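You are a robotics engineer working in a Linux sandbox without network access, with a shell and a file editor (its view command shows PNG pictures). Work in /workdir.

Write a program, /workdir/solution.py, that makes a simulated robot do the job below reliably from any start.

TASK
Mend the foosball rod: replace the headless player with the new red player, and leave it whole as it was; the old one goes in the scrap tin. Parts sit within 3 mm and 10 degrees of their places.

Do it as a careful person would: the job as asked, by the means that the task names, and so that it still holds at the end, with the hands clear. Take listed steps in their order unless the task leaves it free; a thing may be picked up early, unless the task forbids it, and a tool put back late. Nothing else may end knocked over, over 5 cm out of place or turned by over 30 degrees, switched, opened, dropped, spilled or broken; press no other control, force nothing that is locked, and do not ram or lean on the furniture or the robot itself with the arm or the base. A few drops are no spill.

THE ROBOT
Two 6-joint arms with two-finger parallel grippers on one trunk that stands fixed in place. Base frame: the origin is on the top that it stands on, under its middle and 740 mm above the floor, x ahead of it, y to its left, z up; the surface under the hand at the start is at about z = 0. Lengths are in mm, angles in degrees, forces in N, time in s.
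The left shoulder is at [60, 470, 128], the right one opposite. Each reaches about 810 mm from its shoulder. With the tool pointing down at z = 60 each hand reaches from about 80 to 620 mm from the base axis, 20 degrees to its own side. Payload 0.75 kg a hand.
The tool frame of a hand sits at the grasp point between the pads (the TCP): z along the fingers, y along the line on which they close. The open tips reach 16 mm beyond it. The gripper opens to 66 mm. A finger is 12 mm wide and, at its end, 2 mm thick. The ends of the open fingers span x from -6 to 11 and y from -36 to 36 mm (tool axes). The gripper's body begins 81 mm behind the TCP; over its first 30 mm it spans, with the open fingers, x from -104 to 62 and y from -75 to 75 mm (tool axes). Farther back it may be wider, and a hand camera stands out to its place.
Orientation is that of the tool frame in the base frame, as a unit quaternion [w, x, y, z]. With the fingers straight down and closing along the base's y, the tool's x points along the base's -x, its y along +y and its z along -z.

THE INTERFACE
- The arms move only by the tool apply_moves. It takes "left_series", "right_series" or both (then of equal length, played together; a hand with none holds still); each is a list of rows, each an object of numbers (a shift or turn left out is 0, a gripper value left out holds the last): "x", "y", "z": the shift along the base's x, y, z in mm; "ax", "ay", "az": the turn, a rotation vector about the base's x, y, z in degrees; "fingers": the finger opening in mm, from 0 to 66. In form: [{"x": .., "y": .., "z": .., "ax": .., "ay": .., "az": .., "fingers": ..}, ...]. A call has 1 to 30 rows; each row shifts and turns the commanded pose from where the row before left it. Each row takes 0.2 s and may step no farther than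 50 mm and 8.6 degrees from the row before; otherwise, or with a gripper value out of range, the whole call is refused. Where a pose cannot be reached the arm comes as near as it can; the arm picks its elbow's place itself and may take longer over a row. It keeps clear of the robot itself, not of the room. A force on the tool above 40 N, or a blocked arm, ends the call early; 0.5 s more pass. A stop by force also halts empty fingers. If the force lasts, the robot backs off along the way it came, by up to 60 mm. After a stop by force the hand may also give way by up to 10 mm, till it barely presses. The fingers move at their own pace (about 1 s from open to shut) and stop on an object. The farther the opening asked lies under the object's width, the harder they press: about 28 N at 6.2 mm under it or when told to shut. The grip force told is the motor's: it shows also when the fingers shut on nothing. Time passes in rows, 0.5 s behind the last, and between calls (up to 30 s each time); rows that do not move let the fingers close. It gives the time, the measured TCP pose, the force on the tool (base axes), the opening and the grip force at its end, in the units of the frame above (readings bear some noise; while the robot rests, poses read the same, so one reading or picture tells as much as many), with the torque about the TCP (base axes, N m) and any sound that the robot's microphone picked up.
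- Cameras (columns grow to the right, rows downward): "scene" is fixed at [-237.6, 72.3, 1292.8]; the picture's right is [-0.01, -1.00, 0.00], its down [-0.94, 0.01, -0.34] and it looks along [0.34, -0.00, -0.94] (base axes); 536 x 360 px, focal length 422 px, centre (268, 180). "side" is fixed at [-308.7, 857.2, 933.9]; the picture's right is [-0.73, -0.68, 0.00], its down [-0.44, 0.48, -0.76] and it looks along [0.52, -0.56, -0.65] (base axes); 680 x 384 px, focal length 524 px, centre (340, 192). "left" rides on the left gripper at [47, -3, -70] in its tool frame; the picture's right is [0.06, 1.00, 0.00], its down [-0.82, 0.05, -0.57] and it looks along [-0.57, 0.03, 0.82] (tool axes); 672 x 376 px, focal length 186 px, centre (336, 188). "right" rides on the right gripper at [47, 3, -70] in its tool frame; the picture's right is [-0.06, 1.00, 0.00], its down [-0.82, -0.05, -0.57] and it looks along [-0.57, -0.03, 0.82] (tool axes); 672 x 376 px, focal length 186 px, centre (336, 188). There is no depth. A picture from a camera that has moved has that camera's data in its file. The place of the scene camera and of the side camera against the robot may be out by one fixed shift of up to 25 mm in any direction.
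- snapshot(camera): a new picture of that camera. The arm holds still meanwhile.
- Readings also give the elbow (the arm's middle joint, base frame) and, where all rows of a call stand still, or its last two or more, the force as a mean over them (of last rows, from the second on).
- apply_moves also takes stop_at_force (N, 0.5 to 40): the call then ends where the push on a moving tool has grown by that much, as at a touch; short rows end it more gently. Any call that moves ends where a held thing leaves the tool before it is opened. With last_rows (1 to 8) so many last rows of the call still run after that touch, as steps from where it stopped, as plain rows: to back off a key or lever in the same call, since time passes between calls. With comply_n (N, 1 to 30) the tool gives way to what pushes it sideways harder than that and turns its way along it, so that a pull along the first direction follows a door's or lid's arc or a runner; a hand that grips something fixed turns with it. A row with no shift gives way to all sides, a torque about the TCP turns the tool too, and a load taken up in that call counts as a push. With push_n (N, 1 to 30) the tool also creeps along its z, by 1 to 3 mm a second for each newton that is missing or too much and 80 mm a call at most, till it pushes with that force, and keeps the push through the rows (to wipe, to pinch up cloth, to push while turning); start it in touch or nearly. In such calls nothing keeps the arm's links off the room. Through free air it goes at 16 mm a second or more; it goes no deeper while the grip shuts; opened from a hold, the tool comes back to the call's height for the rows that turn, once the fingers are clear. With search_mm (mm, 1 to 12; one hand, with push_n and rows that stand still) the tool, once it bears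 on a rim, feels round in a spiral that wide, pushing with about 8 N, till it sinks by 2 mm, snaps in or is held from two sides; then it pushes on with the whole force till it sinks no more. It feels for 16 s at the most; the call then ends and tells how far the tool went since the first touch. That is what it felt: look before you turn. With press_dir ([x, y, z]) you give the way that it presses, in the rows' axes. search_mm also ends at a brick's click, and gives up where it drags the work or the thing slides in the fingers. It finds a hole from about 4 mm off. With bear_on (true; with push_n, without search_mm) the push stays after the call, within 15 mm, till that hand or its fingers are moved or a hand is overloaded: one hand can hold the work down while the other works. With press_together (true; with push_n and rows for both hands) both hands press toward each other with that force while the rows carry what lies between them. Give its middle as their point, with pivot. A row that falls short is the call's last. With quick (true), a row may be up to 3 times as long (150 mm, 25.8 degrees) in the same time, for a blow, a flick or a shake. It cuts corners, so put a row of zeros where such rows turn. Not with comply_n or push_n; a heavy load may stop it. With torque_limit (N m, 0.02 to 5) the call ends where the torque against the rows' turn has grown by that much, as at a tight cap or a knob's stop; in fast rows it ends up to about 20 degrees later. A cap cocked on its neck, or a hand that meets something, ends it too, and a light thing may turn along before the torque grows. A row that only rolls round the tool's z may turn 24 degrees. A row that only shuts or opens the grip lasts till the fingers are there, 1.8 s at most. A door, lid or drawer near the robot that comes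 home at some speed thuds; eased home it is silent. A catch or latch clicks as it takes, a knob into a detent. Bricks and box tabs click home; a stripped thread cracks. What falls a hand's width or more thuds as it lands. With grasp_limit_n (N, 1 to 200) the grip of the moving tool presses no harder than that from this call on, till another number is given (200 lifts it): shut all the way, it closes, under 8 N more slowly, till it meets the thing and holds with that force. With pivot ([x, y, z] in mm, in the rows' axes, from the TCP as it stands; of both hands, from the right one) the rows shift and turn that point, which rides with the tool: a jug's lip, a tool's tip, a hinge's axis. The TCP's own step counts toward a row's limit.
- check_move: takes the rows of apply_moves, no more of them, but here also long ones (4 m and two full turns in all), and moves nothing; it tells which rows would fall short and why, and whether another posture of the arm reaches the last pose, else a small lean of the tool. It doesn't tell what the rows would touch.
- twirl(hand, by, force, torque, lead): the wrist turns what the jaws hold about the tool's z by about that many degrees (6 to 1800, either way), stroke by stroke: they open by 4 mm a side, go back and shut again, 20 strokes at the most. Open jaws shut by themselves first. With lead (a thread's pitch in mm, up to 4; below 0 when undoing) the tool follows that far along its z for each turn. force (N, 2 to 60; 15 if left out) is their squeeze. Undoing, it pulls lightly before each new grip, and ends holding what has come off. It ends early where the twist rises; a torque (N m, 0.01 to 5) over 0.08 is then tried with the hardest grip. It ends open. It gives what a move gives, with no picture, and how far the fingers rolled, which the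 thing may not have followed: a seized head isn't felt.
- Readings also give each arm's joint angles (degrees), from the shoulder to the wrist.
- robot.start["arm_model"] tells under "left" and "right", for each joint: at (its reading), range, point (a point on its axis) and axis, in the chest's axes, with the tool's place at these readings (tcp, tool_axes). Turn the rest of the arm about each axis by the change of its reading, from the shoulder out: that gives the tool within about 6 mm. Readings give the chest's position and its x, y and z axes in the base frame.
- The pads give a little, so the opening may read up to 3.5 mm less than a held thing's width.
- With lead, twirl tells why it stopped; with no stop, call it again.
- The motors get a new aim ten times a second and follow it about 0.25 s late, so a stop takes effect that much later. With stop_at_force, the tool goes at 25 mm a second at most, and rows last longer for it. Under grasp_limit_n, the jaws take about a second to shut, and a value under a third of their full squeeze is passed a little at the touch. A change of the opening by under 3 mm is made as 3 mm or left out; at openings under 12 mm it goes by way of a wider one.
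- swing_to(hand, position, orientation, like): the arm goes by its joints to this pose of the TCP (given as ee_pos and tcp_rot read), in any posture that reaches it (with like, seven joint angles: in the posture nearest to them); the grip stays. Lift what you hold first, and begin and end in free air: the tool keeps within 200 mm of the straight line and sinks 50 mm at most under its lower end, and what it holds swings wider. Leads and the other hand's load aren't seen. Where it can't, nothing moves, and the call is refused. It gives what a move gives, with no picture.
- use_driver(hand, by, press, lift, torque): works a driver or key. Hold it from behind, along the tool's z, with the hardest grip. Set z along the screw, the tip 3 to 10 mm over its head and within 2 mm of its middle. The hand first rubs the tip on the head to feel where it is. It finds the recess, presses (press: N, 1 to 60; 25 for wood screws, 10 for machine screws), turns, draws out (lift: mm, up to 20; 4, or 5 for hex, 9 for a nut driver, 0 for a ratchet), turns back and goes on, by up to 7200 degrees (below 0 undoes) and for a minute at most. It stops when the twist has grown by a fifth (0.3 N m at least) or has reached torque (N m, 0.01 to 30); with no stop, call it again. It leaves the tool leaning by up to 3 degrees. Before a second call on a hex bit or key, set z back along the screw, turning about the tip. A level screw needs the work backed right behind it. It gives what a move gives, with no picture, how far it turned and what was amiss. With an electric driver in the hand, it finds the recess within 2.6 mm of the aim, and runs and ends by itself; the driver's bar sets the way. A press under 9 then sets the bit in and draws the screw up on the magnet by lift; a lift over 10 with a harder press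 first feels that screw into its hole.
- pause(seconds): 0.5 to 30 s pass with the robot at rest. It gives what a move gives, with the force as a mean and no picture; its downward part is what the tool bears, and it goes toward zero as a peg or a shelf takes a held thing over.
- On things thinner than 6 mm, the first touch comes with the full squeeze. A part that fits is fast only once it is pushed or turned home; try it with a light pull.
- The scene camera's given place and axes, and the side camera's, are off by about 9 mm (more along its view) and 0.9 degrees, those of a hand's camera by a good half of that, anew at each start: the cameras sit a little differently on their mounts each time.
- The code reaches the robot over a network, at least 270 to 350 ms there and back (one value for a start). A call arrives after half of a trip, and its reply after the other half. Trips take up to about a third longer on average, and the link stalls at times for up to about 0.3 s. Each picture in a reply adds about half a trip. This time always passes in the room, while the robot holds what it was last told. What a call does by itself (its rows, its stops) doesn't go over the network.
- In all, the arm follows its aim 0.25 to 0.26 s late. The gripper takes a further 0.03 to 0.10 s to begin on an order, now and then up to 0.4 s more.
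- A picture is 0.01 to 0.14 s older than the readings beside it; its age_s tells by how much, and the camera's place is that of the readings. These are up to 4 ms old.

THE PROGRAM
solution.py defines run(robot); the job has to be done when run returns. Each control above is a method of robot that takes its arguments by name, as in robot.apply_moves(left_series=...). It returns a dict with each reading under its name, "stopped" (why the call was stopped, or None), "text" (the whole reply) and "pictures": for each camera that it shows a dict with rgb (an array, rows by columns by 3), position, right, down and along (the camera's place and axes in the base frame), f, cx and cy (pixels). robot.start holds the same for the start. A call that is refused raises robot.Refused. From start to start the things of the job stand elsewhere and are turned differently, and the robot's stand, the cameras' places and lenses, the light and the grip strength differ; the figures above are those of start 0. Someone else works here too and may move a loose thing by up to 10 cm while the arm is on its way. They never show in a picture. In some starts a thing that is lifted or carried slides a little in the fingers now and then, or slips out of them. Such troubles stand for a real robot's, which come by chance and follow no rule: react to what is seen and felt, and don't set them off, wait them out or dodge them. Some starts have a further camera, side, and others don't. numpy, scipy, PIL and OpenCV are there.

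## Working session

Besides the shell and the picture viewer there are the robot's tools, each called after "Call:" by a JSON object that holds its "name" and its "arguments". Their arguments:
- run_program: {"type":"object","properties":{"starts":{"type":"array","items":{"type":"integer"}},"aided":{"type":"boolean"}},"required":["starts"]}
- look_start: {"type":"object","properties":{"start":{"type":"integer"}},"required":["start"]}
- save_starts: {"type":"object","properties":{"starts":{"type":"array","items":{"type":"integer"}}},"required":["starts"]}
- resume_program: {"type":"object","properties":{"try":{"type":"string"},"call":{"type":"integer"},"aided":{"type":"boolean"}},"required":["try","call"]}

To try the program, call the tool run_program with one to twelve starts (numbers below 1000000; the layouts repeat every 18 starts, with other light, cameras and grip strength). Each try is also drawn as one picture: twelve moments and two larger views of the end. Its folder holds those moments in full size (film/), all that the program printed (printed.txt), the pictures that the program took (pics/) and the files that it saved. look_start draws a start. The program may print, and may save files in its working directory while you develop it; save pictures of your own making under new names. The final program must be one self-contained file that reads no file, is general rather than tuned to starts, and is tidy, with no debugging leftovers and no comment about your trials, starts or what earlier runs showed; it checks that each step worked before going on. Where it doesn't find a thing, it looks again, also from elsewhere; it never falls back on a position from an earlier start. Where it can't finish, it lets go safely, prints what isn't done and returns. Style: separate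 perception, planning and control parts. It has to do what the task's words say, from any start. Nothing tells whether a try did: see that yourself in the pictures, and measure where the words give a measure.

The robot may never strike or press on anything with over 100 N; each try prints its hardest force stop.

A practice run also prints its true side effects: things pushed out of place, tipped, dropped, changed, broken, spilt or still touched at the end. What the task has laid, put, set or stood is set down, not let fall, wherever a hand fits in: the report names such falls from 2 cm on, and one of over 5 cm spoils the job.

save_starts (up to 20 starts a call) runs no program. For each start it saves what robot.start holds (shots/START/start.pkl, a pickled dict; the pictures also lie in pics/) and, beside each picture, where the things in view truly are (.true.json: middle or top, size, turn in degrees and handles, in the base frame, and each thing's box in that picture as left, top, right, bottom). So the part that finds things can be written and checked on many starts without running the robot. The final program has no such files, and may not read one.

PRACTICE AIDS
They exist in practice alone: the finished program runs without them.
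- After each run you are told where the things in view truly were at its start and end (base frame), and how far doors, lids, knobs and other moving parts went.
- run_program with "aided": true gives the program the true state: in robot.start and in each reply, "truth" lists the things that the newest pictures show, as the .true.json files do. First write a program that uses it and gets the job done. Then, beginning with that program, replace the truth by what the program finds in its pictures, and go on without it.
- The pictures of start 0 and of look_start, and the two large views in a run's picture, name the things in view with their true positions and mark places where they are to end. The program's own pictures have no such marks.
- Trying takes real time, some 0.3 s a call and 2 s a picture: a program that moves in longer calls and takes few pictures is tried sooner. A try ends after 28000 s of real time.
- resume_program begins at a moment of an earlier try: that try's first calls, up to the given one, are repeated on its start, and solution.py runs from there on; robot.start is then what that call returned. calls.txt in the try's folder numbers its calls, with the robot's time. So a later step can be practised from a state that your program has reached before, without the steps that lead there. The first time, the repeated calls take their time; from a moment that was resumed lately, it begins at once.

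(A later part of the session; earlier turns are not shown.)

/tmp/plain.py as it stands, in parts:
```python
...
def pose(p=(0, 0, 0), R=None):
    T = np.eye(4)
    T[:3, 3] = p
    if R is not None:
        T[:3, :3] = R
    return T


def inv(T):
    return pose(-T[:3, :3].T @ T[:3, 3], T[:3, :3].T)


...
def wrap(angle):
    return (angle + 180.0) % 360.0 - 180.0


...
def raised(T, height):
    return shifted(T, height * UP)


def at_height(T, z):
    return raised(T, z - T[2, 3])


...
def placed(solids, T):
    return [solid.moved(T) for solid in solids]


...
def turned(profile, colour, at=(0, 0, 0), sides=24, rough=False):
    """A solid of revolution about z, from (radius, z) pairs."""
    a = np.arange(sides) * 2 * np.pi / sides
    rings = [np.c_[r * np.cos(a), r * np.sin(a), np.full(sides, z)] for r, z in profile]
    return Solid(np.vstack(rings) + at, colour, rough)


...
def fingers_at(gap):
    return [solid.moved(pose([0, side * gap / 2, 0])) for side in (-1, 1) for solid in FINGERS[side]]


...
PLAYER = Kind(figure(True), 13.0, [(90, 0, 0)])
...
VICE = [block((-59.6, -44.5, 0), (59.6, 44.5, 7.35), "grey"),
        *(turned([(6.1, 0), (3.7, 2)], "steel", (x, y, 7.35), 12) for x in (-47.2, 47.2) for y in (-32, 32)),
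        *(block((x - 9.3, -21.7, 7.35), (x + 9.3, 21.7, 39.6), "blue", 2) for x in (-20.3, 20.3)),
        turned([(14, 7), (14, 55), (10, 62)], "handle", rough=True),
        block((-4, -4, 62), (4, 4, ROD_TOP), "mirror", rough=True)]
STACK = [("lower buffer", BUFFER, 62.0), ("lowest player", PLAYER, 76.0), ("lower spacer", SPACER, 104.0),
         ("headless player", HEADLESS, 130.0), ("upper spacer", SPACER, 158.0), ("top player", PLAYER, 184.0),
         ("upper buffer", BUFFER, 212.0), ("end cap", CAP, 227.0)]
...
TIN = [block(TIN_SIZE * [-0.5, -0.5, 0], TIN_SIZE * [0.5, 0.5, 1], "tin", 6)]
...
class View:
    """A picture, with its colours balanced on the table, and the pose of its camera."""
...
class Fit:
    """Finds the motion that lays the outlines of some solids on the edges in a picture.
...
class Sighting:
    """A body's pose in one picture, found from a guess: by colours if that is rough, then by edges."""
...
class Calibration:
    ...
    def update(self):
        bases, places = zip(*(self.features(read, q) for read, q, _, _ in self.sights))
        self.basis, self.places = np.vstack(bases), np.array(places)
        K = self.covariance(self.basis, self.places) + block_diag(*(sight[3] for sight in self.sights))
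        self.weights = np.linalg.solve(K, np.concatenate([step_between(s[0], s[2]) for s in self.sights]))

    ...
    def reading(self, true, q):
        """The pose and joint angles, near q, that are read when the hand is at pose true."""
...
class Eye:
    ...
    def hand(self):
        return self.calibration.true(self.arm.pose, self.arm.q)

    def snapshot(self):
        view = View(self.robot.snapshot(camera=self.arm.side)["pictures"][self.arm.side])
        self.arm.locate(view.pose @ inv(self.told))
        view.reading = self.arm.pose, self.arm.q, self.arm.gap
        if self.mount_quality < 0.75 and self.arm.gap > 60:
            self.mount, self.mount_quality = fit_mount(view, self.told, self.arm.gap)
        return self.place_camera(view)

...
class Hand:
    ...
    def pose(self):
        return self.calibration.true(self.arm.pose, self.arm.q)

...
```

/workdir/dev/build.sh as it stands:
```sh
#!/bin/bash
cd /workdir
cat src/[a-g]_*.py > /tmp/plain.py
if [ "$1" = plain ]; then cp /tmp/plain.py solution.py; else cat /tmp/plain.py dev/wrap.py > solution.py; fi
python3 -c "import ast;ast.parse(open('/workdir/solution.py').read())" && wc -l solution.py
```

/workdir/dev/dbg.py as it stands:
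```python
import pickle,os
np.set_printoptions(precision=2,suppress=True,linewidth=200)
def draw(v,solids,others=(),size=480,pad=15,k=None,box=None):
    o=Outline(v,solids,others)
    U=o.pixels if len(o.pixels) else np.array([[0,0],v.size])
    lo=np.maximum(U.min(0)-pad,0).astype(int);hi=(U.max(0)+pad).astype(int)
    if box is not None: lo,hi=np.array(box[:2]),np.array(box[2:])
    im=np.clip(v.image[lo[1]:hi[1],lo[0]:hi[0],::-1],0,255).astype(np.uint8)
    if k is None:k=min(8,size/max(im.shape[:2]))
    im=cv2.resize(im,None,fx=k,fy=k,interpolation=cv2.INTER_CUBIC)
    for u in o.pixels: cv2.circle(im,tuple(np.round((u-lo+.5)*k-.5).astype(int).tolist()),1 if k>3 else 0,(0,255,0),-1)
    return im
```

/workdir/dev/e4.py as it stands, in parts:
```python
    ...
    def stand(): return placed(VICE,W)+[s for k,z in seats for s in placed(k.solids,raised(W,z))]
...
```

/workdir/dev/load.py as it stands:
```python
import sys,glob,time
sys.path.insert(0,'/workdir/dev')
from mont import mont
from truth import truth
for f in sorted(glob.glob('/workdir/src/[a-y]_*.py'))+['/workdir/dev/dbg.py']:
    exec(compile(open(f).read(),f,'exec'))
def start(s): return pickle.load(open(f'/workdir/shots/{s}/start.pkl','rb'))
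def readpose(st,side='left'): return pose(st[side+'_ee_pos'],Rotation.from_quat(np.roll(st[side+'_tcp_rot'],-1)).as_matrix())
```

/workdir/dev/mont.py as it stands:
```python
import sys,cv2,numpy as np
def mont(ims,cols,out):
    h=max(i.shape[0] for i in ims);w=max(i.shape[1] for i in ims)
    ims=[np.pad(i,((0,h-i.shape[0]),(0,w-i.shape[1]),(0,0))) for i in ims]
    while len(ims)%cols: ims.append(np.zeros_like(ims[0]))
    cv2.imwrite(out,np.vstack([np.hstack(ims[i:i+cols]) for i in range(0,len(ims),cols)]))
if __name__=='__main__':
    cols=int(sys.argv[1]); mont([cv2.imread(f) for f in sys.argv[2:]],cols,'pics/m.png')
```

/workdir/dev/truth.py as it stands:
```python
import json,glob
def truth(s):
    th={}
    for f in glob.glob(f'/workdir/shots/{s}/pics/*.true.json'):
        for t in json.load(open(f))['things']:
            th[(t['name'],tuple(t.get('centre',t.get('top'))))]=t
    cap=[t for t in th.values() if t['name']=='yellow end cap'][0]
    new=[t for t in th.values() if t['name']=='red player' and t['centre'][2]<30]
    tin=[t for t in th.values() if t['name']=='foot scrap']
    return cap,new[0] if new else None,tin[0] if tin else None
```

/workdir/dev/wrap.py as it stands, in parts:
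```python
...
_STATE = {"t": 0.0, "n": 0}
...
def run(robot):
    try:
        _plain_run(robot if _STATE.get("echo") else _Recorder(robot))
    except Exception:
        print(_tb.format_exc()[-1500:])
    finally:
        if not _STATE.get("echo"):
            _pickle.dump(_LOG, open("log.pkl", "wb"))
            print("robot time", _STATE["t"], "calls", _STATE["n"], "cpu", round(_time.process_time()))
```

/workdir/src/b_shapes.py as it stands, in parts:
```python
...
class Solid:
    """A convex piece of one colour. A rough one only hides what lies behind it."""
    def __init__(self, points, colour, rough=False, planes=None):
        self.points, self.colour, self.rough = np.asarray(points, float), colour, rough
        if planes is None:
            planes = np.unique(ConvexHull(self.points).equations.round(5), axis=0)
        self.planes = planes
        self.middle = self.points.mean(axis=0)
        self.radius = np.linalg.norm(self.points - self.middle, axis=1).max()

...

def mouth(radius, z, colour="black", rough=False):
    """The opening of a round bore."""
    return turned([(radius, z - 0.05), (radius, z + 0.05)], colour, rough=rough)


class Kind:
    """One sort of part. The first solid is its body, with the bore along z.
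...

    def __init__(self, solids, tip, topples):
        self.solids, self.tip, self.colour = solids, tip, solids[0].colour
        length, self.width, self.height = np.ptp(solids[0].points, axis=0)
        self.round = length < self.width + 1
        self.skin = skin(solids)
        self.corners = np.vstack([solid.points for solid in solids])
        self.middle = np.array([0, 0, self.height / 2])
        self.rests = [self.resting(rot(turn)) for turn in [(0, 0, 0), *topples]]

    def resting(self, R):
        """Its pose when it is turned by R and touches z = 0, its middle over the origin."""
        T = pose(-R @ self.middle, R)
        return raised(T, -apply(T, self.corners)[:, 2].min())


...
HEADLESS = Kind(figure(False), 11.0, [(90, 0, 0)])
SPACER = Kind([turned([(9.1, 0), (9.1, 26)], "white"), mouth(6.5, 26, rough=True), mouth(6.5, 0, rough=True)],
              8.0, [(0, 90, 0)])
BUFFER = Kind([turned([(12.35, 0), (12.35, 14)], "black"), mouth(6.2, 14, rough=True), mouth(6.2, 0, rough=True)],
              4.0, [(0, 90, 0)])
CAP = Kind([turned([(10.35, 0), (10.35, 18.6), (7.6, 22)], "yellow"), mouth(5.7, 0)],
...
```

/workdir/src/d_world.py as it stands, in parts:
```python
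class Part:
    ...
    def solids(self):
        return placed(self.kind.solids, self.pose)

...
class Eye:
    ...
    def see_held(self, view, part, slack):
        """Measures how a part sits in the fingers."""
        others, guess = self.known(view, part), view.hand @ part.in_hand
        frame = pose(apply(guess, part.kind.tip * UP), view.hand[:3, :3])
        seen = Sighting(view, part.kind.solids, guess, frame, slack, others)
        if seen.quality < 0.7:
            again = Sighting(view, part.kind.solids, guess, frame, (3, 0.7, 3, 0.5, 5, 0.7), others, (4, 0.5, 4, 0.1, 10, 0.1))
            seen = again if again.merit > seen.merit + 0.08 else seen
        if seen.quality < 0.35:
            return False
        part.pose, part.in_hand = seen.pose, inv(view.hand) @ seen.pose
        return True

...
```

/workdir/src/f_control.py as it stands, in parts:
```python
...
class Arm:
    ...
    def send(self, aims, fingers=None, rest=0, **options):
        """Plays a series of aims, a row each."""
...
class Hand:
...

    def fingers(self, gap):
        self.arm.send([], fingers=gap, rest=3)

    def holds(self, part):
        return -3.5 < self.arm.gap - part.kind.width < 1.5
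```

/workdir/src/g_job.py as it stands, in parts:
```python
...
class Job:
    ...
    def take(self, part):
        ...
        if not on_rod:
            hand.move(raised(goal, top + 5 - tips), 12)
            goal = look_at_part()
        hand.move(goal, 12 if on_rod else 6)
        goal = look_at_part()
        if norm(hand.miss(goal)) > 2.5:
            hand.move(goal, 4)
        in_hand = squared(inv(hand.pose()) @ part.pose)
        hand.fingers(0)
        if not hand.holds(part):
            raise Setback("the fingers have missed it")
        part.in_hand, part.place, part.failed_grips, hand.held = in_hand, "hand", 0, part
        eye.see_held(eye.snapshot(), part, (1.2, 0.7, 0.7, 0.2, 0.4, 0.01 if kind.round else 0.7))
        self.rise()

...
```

```bash
cd /workdir; sed -n 165,178p runs/010_start7/calls.txt | cut -c1-200; python3 - <<'EOF'
import pickle
L=pickle.load(open('runs/010_start7/log.pkl','rb'))
for i in (30,32,33,171,172,173):
    n,k,r=L[i]; print(i,n,r.get('left_finger_gap'),r.get('left_finger_force')); 
print(L[172][2]['text'])
print(L[17][2]['text'])
print(L[171][2].keys()); print(L[171][2]['text']); print(L[171][2].get('truth'))
EOF
```

```text
165 317.6 s snapshot
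166 322.4 s apply_moves
167 322.7 s snapshot
168 325.0 s apply_moves
169 325.3 s snapshot
170 327.3 s apply_moves
171 327.6 s snapshot
172 329.8 s apply_moves
173 331.0 s apply_moves
174 333.7 s apply_moves
175 335.8 s apply_moves
176 338.1 s apply_moves
177 338.4 s snapshot
178 340.9 s apply_moves
30 apply_moves 23.8 33.0
32 apply_moves 23.8 33.4
33 apply_moves 23.8 33.0
171 snapshot None None
172 apply_moves 17.6 33.2
173 apply_moves 17.6 33.2
time_s: 329.8
left_ee_pos: [360.4, 258.4, 18.7]
left_tcp_rot: [-0.001, 0.7, 0.714, 0.003]
left_wrist_force: [5.9, -4.6, 9.9]
left_mean force: [4.14, -2.62, 8.57]
left_wrist_torque: [0.41, 0.27, -0.02]
left_finger_gap: 17.6
left_finger_force: 33.2
left_joint angles: [35.4, 14.3, 0.0, 113.9, -0.6, 51.8, -53.2]
left_elbow: [167.0, 394.1, 404.1]
right_ee_pos: [300.3, -470.0, 326.1]
right_tcp_rot: [-0.005, 0.0, 1.0, 0.0]
right_wrist_force: [-0.5, 0.6, 0.3]
right_mean force: [0.15, 0.01, 0.06]
right_wrist_torque: [-0.02, -0.06, 0.04]
right_finger_gap: 66.0
right_finger_force: 0.0
right_joint angles: [0.0, -19.2, 0.0, 90.8, 0.0, 109.1, -0.1]
right_elbow: [17.9, -469.9, 430.9]
left joints allow a turn about the tool's z of: [120.0, -220.0]
chest position: [0.0, 0.0, 127.9]
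chest axes: [[1.0, 0.0, 0.0001], [0.0, 1.0, 0.0001], [-0.0001, -0.0001, 1.0]]
time_s: 53.2
left_ee_pos: [239.0, 200.5, 285.4]
left_tcp_rot: [0.001, 0.695, 0.719, 0.005]
left_wrist_force: [-5.7, 9.0, -9.3]
left_wrist_torque: [-0.31, -0.28, 0.04]
left_finger_gap: 19.9
left_finger_force: 33.3
left_joint angles: [56.7, -6.0, 0.0, 85.9, -0.6, 100.1, -31.5]
left_elbow: [75.1, 445.8, 433.0]
right_ee_pos: [300.3, -470.0, 326.2]
right_tcp_rot: [-0.005, 0.0, 1.0, 0.0]
right_wrist_force: [-0.4, -0.3, -0.9]
right_wrist_torque: [-0.02, -0.01, 0.0]
right_finger_gap: 66.0
right_finger_force: 0.1
right_joint angles: [0.0, -19.2, 0.0, 90.8, 0.0, 109.1, -0.1]
right_elbow: [17.9, -469.9, 430.9]
left joints allow a turn about the tool's z of: [140.0, -200.0]
chest position: [0.0, 0.0, 127.9]
chest axes: [[1.0, 0.0, 0.0], [0.0, 1.0, 0.0], [0.0, 0.0, 1.0]]
heard: pop
dict_keys(['stopped', 'text', 'taken', 'truth', 'pictures'])
taken
[{'name': 'rubber buffer', 'centre': [240.0, 200.0, 69.0], 'size': [25.0, 25.0, 14.0], 'yaw': -90.0, 'tilt': 0, 'foot_top_z': [62.0, 76.0]}, {'name': 'red player', 'centre': [240.0, 212.0, 90.0], 'size': [90.0, 19.0, 28.0], 'yaw': -90.0, 'tilt': 0, 'foot_top_z': [76.0, 104.0]}, {'name': 'white spacer', 'centre': [240.0, 200.0, 117.0], 'size': [18.0, 18.0, 26.0], 'yaw': -90.0, 'tilt': 0, 'foot_top_z': [104.0, 130.0]}, {'name': 'red player', 'centre': [240.0, 212.0, 144.0], 'size': [90.0, 19.0, 28.0], 'yaw': -90.0, 'tilt': 1, 'foot_top_z': [129.0, 159.0]}, {'name': 'white spacer', 'centre': [240.0, 200.0, 171.0], 'size': [18.0, 18.0, 26.0], 'yaw': -87.0, 'tilt': 1, 'foot_top_z': [158.0, 184.0]}, {'name': 'red player', 'centre': [240.0, 212.0, 198.0], 'size': [90.0, 19.0, 28.0], 'yaw': -90.0, 'tilt': 2, 'foot_top_z': [182.0, 213.0]}, {'name': 'rubber buffer', 'centre':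 [361.0, 263.0, 7.0], 'size': [25.0, 25.0, 14.0], 'yaw': -90.0, 'tilt': 0, 'foot_top_z': [0.0, 14.0]}, {'name': 'yellow end cap', 'centre': [141.0, 122.0, 11.0], 'size': [21.0, 21.0, 22.0], 'yaw': -90.0, 'tilt': 0, 'foot_top_z': [0.0, 22.0]}, {'name': 'headless player', 'centre': [303.0, -68.0, 18.0], 'size': [71.0, 19.0, 28.0], 'yaw': -67.0, 'tilt': 0, 'foot_top_z': [4.0, 32.0]}, {'name': 'foot scrap', 'top': [290.0, -70.0, 4.0], 'size': [144.0, 104.0], 'yaw': -90.0}, {'name': 'scrap tin', 'centre': [290.0, -70.0, 14.0], 'size': [150.0, 110.0, 28.0], 'yaw': -90.0, 'tilt': 0, 'foot_top_z': [0.0, 28.0]}, {'name': 'yellow dip pot', 'centre': [150.0, -200.0, 19.0], 'size': [52.0, 51.0, 38.0], 'yaw': -83.0, 'tilt': 0, 'foot_top_z': [0.0, 38.0]}]
```

```bash
cd /workdir; cat > solution.py <<'EOF'
import pickle
def run(robot):
    out=[]
    def mv(**k):
        r=robot.apply_moves(**k); print(k.get('grasp_limit_n'),k['left_series'][0], r['left_finger_gap'], r['left_finger_force'], r['left_ee_pos'], r['stopped']); return r
    def snap():
        r=robot.snapshot(camera='left'); out.append(r)
        print([ (t['centre'],t['size']) for t in r['truth'] if t['name']=='rubber buffer' and t['centre'][0]>300])
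    snap()
    mv(left_series=[{'z':3.0},{'x':0},{'x':0}])
    for g in (28,24.5,21.5,18,14,0):
        mv(left_series=[{'fingers':g},{'x':0},{'x':0}]); snap()
    mv(left_series=[{'fingers':40},{'x':0},{'x':0}]); snap()
    for n in (3,6,10,15):
        mv(left_series=[{'fingers':0},{'x':0},{'x':0}],grasp_limit_n=n); snap()
        mv(left_series=[{'fingers':40},{'x':0},{'x':0}])
    mv(left_series=[{'fingers':0},{'x':0},{'x':0}],grasp_limit_n=5)
    mv(left_series=[{'z':20},{'z':20},{'z':20},{'x':0}]); snap()
    pickle.dump(out,open('out.pkl','wb'))
EOF
```

```text
(no output)
```

Call:
{"name": "resume_program", "arguments": {"try": "010_start7", "call": 171, "aided": true}}

```text
start 7: the program ran to its end; ended at 372 s after 31 calls; force stops 0; side effects: foot buffer1 is still touched; picture: runs/011_start7/film.png
truly, at the start (base frame, mm): rubber buffer middle [240.0, 200.0, 69.0], turned -90.0 degrees; red player middle [240.0, 212.0, 90.0], turned -90.0 degrees; white spacer middle [240.0, 200.0, 117.0], turned -90.0 degrees; red player middle [477.0, 293.0, 14.0], turned 1.0 degrees; white spacer middle [240.0, 200.0, 171.0], turned -90.0 degrees; red player middle [240.0, 212.0, 197.0], turned -90.0 degrees; rubber buffer middle [240.0, 201.0, 219.0], turned -90.0 degrees; yellow end cap middle [240.0, 200.0, 238.0], turned -90.0 degrees; headless player middle [240.0, 222.0, 144.0], turned -90.0 degrees; foot scrap top [290.0, -70.0, 4.0], turned -90.0 degrees; yellow dip pot middle [150.0, -200.0, 19.0], turned -83.0 degrees
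truly, at the end (base frame, mm): rubber buffer middle [240.0, 200.0, 69.0], turned -90.0 degrees; red player middle [240.0, 212.0, 90.0], turned -90.0 degrees; white spacer middle [240.0, 200.0, 117.0], turned -90.0 degrees; red player middle [240.0, 212.0, 144.0], turned -90.0 degrees; white spacer middle [240.0, 200.0, 171.0], turned -87.0 degrees; red player middle [240.0, 212.0, 198.0], turned -90.0 degrees; rubber buffer middle [355.0, 265.0, 57.0], turned -89.0 degrees; yellow end cap middle [141.0, 122.0, 11.0], turned -90.0 degrees; headless player middle [303.0, -68.0, 18.0], turned -67.0 degrees; foot scrap top [290.0, -70.0, 4.0], turned -90.0 degrees; scrap tin middle [290.0, -70.0, 14.0], turned -90.0 degrees; yellow dip pot middle [150.0, -200.0, 19.0], turned -83.0 degrees
[([361.0, 263.0, 7.0], [25.0, 25.0, 14.0])]
None {'z': 3.0} 46.4 0.1 [360.2, 259.1, 19.0] None
None {'fingers': 28} 28.3 0.1 [360.0, 259.1, 18.9] None
[([361.0, 263.0, 7.0], [25.0, 25.0, 14.0])]
None {'fingers': 24.5} 24.8 0.7 [359.8, 259.1, 18.8] None
[([360.0, 263.0, 7.0], [25.0, 25.0, 14.0])]
None {'fingers': 21.5} 22.6 6.6 [359.5, 259.0, 18.5] None
[([359.0, 263.0, 7.0], [25.0, 25.0, 14.0])]
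None {'fingers': 18} 20.8 12.4 [359.5, 259.0, 18.5] None
[([359.0, 263.0, 7.0], [25.0, 25.0, 14.0])]
None {'fingers': 14} 19.1 21.6 [359.4, 259.0, 18.5] None
[([359.0, 263.0, 7.0], [25.0, 25.0, 14.0])]
None {'fingers': 0} 17.6 30.6 [359.3, 259.0, 18.5] None
[([359.0, 263.0, 7.0], [25.0, 25.0, 14.0])]
None {'fingers': 40} 39.6 0.1 [359.1, 258.9, 18.4] None
[([359.0, 263.0, 7.0], [25.0, 25.0, 14.0])]
3 {'fingers': 0} 24.1 1.9 [359.4, 258.9, 18.3] None
[([359.0, 263.0, 7.0], [25.0, 25.0, 14.0])]
None {'fingers': 40} 40.2 0.1 [359.7, 259.2, 18.3] None
6 {'fingers': 0} 23.1 4.7 [359.5, 259.4, 18.2] None
[([359.0, 263.0, 7.0], [25.0, 25.0, 14.0])]
None {'fingers': 40} 40.0 0.0 [359.5, 259.7, 18.5] None
10 {'fingers': 0} 21.8 8.4 [359.5, 260.0, 18.6] None
[([360.0, 264.0, 7.0], [25.0, 25.0, 14.0])]
None {'fingers': 40} 39.8 0.1 [359.5, 259.3, 18.5] None
15 {'fingers': 0} 20.8 12.6 [359.7, 259.6, 18.6] None
[([360.0, 264.0, 7.0], [25.0, 25.0, 14.0])]
None {'fingers': 40} 39.8 0.0 [359.9, 259.7, 18.6] None
5 {'fingers': 0} 22.9 5.3 [360.0, 259.5, 18.6] None
None {'z': 20} 22.9 5.9 [356.1, 261.5, 67.8] None
[([355.0, 265.0, 57.0], [25.0, 25.0, 14.0])]
```

```bash
cd /workdir; cat > dev/t16.py <<'EOF'
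exec(open('/workdir/dev/load.py').read())
o=pickle.load(open('runs/011_start7/out.pkl','rb'))
ims=[]
for i in (0,1,3,4,6,7,9,10,12):
    im=o[i]['pictures']['left']['rgb'][:,:,::-1]
    ims.append(cv2.resize(np.ascontiguousarray(im[130:240,270:400]),None,fx=3.2,fy=3.2,interpolation=cv2.INTER_CUBIC))
mont(ims,3,'/tmp/m.png')
EOF
python3 dev/t16.py
```

```text
(no output)
```

View /tmp/m.png

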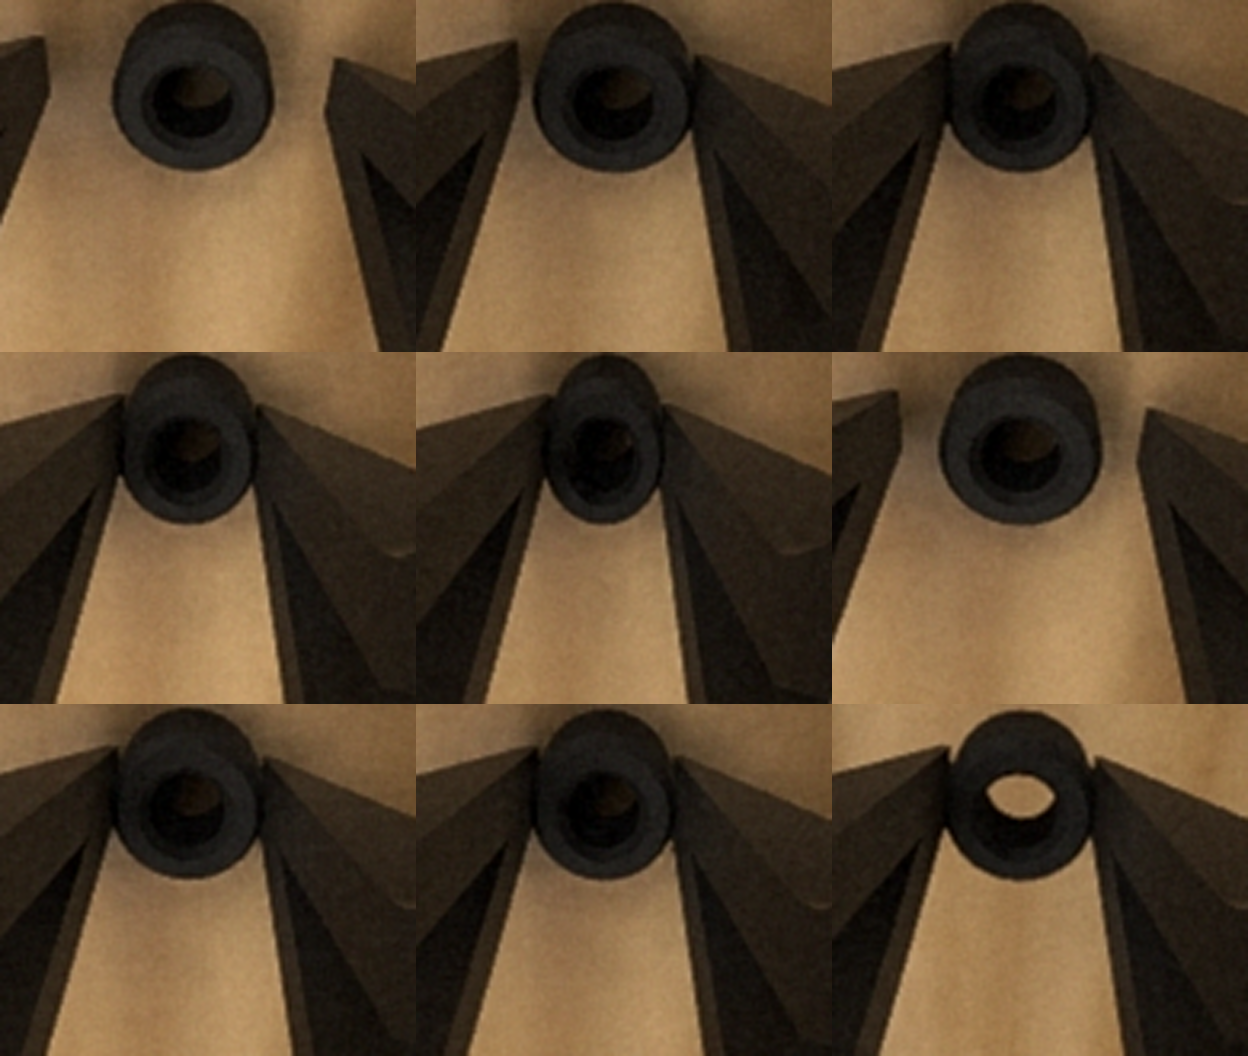

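```bash
cd /workdir; cat >> dev/spies.py <<'EOF'
_VIS = []
def _keep(name):
    inner = getattr(Eye, name)
    def outer(s, view, part, *a, **k):
        rec = dict(n=_STATE["n"], what=name, cam=view.pose.copy(), hand=view.hand.copy(), gap=view.reading[2], name=part.name,
                   before=part.pose.copy(), in_hand=None if part.in_hand is None else part.in_hand.copy(), stand=s.bench.stand.copy(), tin=s.bench.tin,
                   parts=[(p.name, p.place, p.pose.copy()) for p in [*s.bench.stack, s.bench.new]], anchored=getattr(view, "anchored", None))
        r = inner(s, view, part, *a, **k)
        rec.update(ok=r, after=part.pose.copy())
        _VIS.append(rec)
        return r
    setattr(Eye, name, outer)
for _n in ("see_held", "see_on_rod", "see_on_table"):
    _keep(_n)
EOF
python3 - <<'EOF'
s=open('/workdir/dev/wrap.py').read()
s=s.replace('''            _pickle.dump(_LOG, open("log.pkl", "wb"))
''','''            _pickle.dump(_LOG, open("log.pkl", "wb"))
            _pickle.dump(_VIS, open("vis.pkl", "wb"))
''')
open('/workdir/dev/wrap.py','w').write(s)
EOF
cat > dev/replay.py <<'EOF'
"""python3 dev/replay.py RUN : replays the logged replies through the current source; writes RUN/vis.pkl and prints the trace"""
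import sys,glob,pickle,os
run_dir=sys.argv[1]
src=''.join(open(f).read() for f in sorted(glob.glob('/workdir/src/[a-g]_*.py')))
exec(compile(src+open('/workdir/dev/wrap.py').read(),'prog','exec'))
_STATE['echo']=True
LOG=pickle.load(open(run_dir+'/log.pkl','rb'))
class Done(BaseException): pass
class Fake:
    class Refused(Exception): pass
    start=LOG[0][2]
    def __getattr__(s,name):
        def call(**k):
            _STATE['n']+=1
            if _STATE['n']>=len(LOG): raise Done('log ended')
            n,kk,r=LOG[_STATE['n']]
            if n!=name: raise Done(f'diverged at {_STATE["n"]}: {name} vs {n}')
            _STATE['t']=r.get('time_s',_STATE['t'])
            return r
        return call
try: run(Fake())
except Done as e: print(e)
if len(sys.argv)>2: pickle.dump(_VIS,open(run_dir+'/vis.pkl','wb'))
EOF
export OMP_NUM_THREADS=1 OPENBLAS_NUM_THREADS=1
(python3 dev/replay.py runs/010_start7 w | tail -3 | cut -c1-200)& (python3 dev/replay.py runs/010_start2 w| tail -3| cut -c1-200); wait; ls -la runs/010_start7/*.pkl
```

```text
[256  465.0 c   35] fingers< 46.7 -> 47.2 at [359.8 261.9  16.8] F [-5.   3.3  2.3]
[257  467.0 c   35] move< goal [359.8 261.9  71. ] miss [-1.5 -0.3 -0.6] rot [-0.2 -0.3 -0.1] F [-0.4  1.7 -8.4] gap 47.2
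Stopped, as the upper buffer does not get to its place. Not done: put the upper buffer on; put the end cap on; press the cap home; check the rod.
[251  470.3 c   35] fingers< 46.7 -> 46.2 at [384.8 251.6  15.2] F [ 0.6 -1.2  4.7]
[252  472.4 c   35] move< goal [384.8 251.6  71. ] miss [1.3 0.3 0.4] rot [0.5 0.7 0.1] F [ 0.4 -1.1 -7.9] gap 46.2
Stopped, as the upper buffer does not get to its place. Not done: put the upper buffer on; put the end cap on; press the cap home; check the rod.
-rw-r--r-- 1 agent agent 62144848 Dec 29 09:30 runs/010_start7/log.pkl
-rw-r--r-- 1 agent agent   179222 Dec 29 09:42 runs/010_start7/vis.pkl
```

```bash
cd /workdir; cat > dev/vis.py <<'EOF'
exec(open('/workdir/dev/load.py').read())
KINDS={n:k for n,k,_ in STACK}; KINDS['new player']=PLAYER
def load_run(d):
    return pickle.load(open(d+'/log.pkl','rb')),pickle.load(open(d+'/vis.pkl','rb'))
def scene(L,rec,kinds=None):
    kinds=kinds or KINDS
    v=View(L[rec['n']][2]['pictures']['left']); v.pose=rec['cam']; v.hand=rec['hand']
    v.fingers=placed(fingers_at(rec['gap']),v.hand)
    others=v.fingers+placed(VICE,rec['stand'])+[s for n,pl,T in rec['parts'] if pl and n!=rec['name'] for s in placed(kinds[n].solids,T)]
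    if rec['tin'] is not None: others+=placed(TIN,rec['tin'])
    return v,others
EOF
cat > dev/t17.py <<'EOF'
exec(open('/workdir/dev/vis.py').read())
ims=[]
for d in ('runs/010_start7','runs/010_start2'):
    L,V=load_run(d)
    for name in ('upper buffer','upper spacer'):
        recs=[r for r in V if r['name']==name][:6]
        for r in recs[1:5]:
            v,o=scene(L,r); ims.append(draw(v,placed(KINDS[name].solids,r['after']),o,size=310,pad=8))
mont(ims,4,'/tmp/m.png')
EOF
python3 dev/t17.py
```

```text
(no output)
```

View /tmp/m.png

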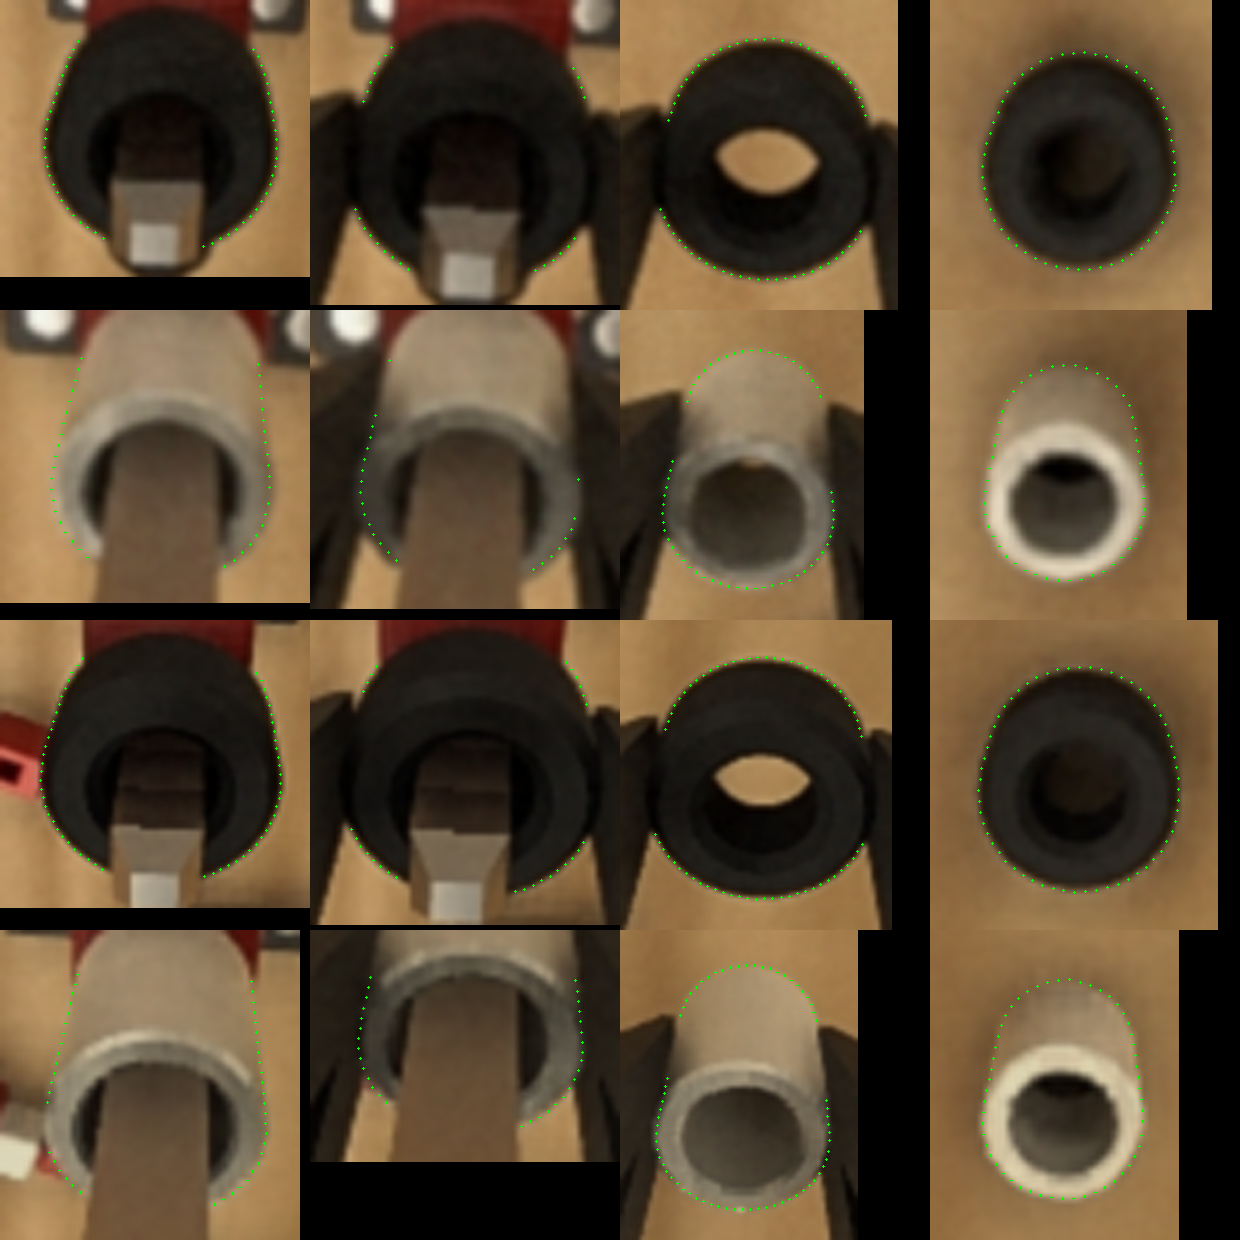

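```bash
cd /workdir; cat > dev/t18.py <<'EOF'
exec(open('/workdir/dev/vis.py').read())
seat={n:z for n,_,z in STACK}
def cases(d,name):
    L,V=load_run(d); out=[]; inz=None
    for r in V:
        if r['name']!=name: continue
        if r['what']=='see_on_rod' and r['ok']: out.append(('rod',r,raised(r['stand'],seat[name])))
        elif r['what']=='see_held':
            if inz is None:
                inz=r['hand'][2,3]-seat[name]; out.append(('grip',r,at_height(r['after'],seat[name])))
            elif len(out)<5: out.append(('free',r,at_height(r['after'],r['hand'][2,3]-inz)))
        elif len(out)<9: out.append(('table',r,at_height(r['after'],0)))
    return [(t,*scene(L,r),T) for t,r,T in out]
def cyl(r,h,c,col): return [turned([(r-c,0),(r,c),(r,h-c),(r-c,h)],col)]
for name,h,col,grid in (('upper buffer',14,'black',[(12.35,0.01),(12.35,1),(12.35,1.5),(12.35,2),(12.5,1.5),(12.5,2),(12.5,2.5),(12.1,1)]),('upper spacer',26,'white',[(9.1,.01),(9,.5),(9,1),(8.8,.5),(8.8,1),(9.1,1.5)]),('end cap',22,None,[(0,0)]),('top player',0,None,[(0,0)])):
    C=[c for d in ('runs/010_start7','runs/010_start2') for c in cases(d,name)]
    print(name,[c[0] for c in C])
    for r,c in grid:
        sol=cyl(r,h,c,col) if col else KINDS[name].solids; zs=[];qs=[]
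        for t,v,o,T in C:
            f=Fit(v,placed(sol,T),T,(5,5,6,.01,.01,.01 if name!='top player' else 2),o); zs.append((f.motion@T)[2,3]-T[2,3]); qs.append(np.linalg.inv(f.information+np.diag([0,0,0,1e4,1e4,1e4])+1e-6*np.eye(6))[2,2]**.5)
        print(r,c,np.round(zs,1))
    print('sd',np.round(qs,1))
EOF
python3 dev/t18.py
```

```text
upper buffer ['rod', 'rod', 'grip', 'free', 'table', 'table', 'table', 'table', 'table', 'rod', 'rod', 'grip', 'free', 'table', 'table', 'table', 'table', 'table']
12.35 0.01 [-2.7 -2.2 -2.7 -4.1 -3.1 -3.3 -4.  -3.6 -2.8 -1.9 -1.9 -2.7 -3.6 -2.6 -3.2 -3.6 -3.8 -3.2]
12.35 1 [-1.6 -1.1 -1.3 -1.8 -1.  -1.4 -2.  -1.8 -0.7 -1.  -1.1 -1.1 -1.3 -0.7 -1.2 -1.6 -1.8 -1.1]
12.35 1.5 [-0.7 -0.3 -0.3 -0.7 -0.  -0.5 -1.1 -0.8  0.4 -0.1 -0.2 -0.  -0.   0.4 -0.1 -0.7 -0.9 -0. ]
12.35 2 [ 0.2  0.6  0.9  0.5  0.8  0.3 -0.1  0.1  1.4  0.7  0.7  1.   1.1  1.4  0.9  0.3  0.1  1. ]
12.5 1.5 [-2.2 -1.3 -1.1 -1.7 -1.6 -2.  -2.1 -1.7 -1.2 -1.5 -1.  -0.8 -0.8 -1.  -1.5 -1.6 -1.6 -1.4]
12.5 2 [-1.2 -0.4 -0.  -0.4 -0.7 -1.2 -1.2 -0.8 -0.1 -0.6 -0.1  0.2  0.3  0.  -0.5 -0.7 -0.7 -0.3]
12.5 2.5 [-0.6  0.4  1.1  0.9  0.2 -0.3 -0.2  0.2  0.9  0.2  0.8  1.5  1.6  1.2  0.5  0.4  0.3  0.7]
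12.1 1 [ 0.8  0.5  0.2 -0.3  1.4  1.1 -0.2 -0.2  1.7  1.2  0.3  0.1  0.   1.6  1.1 -0.  -0.5  1.2]
sd [1.  0.5 0.6 0.5 1.1 1.  0.6 0.4 1.  1.  0.4 0.4 0.4 0.9 0.9 0.5 0.3 0.9]
upper spacer ['rod', 'rod', 'grip', 'free', 'table', 'table', 'table', 'table', 'rod', 'rod', 'rod', 'grip', 'free', 'table', 'table', 'table', 'table', 'rod']
9.1 0.01 [ 0.1 -4.  -2.5 -3.3 -2.2 -2.1 -2.1 -2.4 -0.6  0.8 -2.9 -3.6 -2.8 -1.7 -3.2 -2.8 -3.3 -1.7]
9 0.5 [ 2.3 -2.8 -1.5 -1.5 -0.1  0.1 -0.2 -0.8  1.5  1.3 -1.7 -2.6 -1.2  0.4 -1.  -1.1 -1.7 -1. ]
9 1 [ 3.1 -0.5 -1.3 -0.3  0.9  1.   0.8  0.4  2.4  2.3  0.2 -0.6 -0.1  1.4  0.1 -0.  -0.7 -1.1]
8.8 0.5 [ 4.2 -0.2 -0.6 -0.4  2.1  2.   1.6  0.5  3.5  3.9  0.4 -0.1 -0.   2.3  0.7  0.5 -0.6  0.3]
8.8 1 [ 5.3  0.9 -0.   0.7  3.   3.2  2.6  1.6  4.5  4.9  1.4  0.7  1.   3.5  2.1  1.5  0.4  1. ]
9.1 1.5 [ 2.9 -0.1 -1.   0.3  0.8  1.1  0.8  0.8  2.5  1.9  0.6 -0.5  0.4  1.4  0.1  0.1 -0.5 -1.5]
sd [3.6 0.8 0.7 0.7 1.5 1.4 0.9 0.6 3.6 3.  0.5 0.7 0.5 1.3 1.2 0.8 0.6 3.1]
end cap ['rod', 'rod', 'grip', 'free', 'table', 'rod', 'rod', 'grip', 'free', 'table']
0 0 [ 0.4  0.1  0.3 -0.8 -3.7 -0.6 -0.3 -0.7 -1.3 -4. ]
sd [1.2 0.5 0.5 0.5 1.5 1.  0.4 0.4 0.4 1.2]
top player ['rod', 'rod', 'grip', 'free', 'table', 'table', 'table', 'table', 'rod', 'rod', 'rod', 'grip', 'free', 'table', 'table', 'table', 'table', 'rod']
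0 0 [-0.4 -0.2 -0.2 -0.4 -1.4 -1.2 -1.2 -1.2  0.3 -0.5  0.  -0.3 -0.7  0.  -0.6 -1.1 -1.4 -0.1]
sd [0.7 0.3 0.3 0.2 0.4 0.4 0.2 0.3 0.8 0.6 0.2 0.3 0.2 0.3 0.3 0.2 0.2 0.6]
```

```bash
cd /workdir; python3 - <<'EOF'
import re
def sub(f,a,b,n=1):
    s=open(f).read(); assert s.count(a)>=1,(f,a); open(f,'w').write(s.replace(a,b) if n==0 else s.replace(a,b,n))
f='src/b_shapes.py'
sub(f,'''def mouth(''','''def barrel(radius, height, chamfer, colour):
    return turned([(radius - chamfer, 0), (radius, chamfer), (radius, height - chamfer), (radius - chamfer, height)], colour)


def mouth(''')
sub(f,'''SPACER = Kind([turned([(9.1, 0), (9.1, 26)], "white"),''','''SPACER = Kind([barrel(9, 26, 1, "white"),''')
sub(f,'''BUFFER = Kind([turned([(12.35, 0), (12.35, 14)], "black"), mouth(6.2, 14, rough=True), mouth(6.2, 0, rough=True)],
              4.0, [(0, 90, 0)])''','''BUFFER = Kind([barrel(12.5, 14, 2.1, "black"), mouth(6.2, 14, rough=True), mouth(6.2, 0, rough=True)],
              4.5, [(0, 90, 0)], soft=True)''')
sub(f,'''    def __init__(self, solids, tip, topples):
        self.solids, self.tip, self.colour = solids, tip, solids[0].colour''','''    def __init__(self, solids, tip, topples, soft=False):
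        self.solids, self.tip, self.soft, self.colour = solids, tip, soft, solids[0].colour''')
sub(f,'''    def resting(self, R):''','''    def pinched(self, gap):
        """Its solids between fingers that close along y to this gap."""
        if not self.soft:
            return self.solids
        scale = [1, min(1.0, (gap + 0.6) / self.width), 1]
        return [Solid(solid.points * scale, solid.colour, solid.rough) for solid in self.solids]

    def resting(self, R):''')
f='src/d_world.py'
sub(f,'''        seen = Sighting(view, part.kind.solids, guess, frame, slack, others)
        if seen.quality < 0.7:
            again = Sighting(view, part.kind.solids, guess,''','''        solids = part.kind.pinched(self.arm.gap)
        seen = Sighting(view, solids, guess, frame, slack, others)
        if seen.quality < 0.7:
            again = Sighting(view, solids, guess,''')
f='src/f_control.py'
sub(f,'''    def fingers(self, gap):
        self.arm.send([], fingers=gap, rest=3)

    def holds(self, part):
        return -3.5 < self.arm.gap - part.kind.width < 1.5''','''    def fingers(self, gap, squeeze=200.0):
        self.arm.send([], fingers=gap, rest=3, grasp_limit_n=squeeze)

    def holds(self, part):
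        return (-10 if part.kind.soft else -3.5) < self.arm.gap - part.kind.width < 1.5''')
f='src/g_job.py'
sub(f,'''        hand.fingers(0)
''','''        hand.fingers(0, 7.0 if kind.soft and not on_rod else 200.0)
''')
EOF
grep -n "def squared" -A8 src/g_job.py; dev/build.sh
```

```text
7:def squared(H):
8-    """A part's pose in the hand once the fingers have centred and straightened it."""
9-    z = H[:3, 2] * [1, 0, 1] / norm(H[[0, 2], 2])
10-    x = np.cross([0, 1, 0], z)
11-    x *= 1 if x @ H[:3, 0] > 0 else -1
12-    return pose(H[:3, 3] * [1, 0, 1], np.c_[x, np.cross(z, x), z])
13-
14-
15-class Job:
1733 solution.py
```

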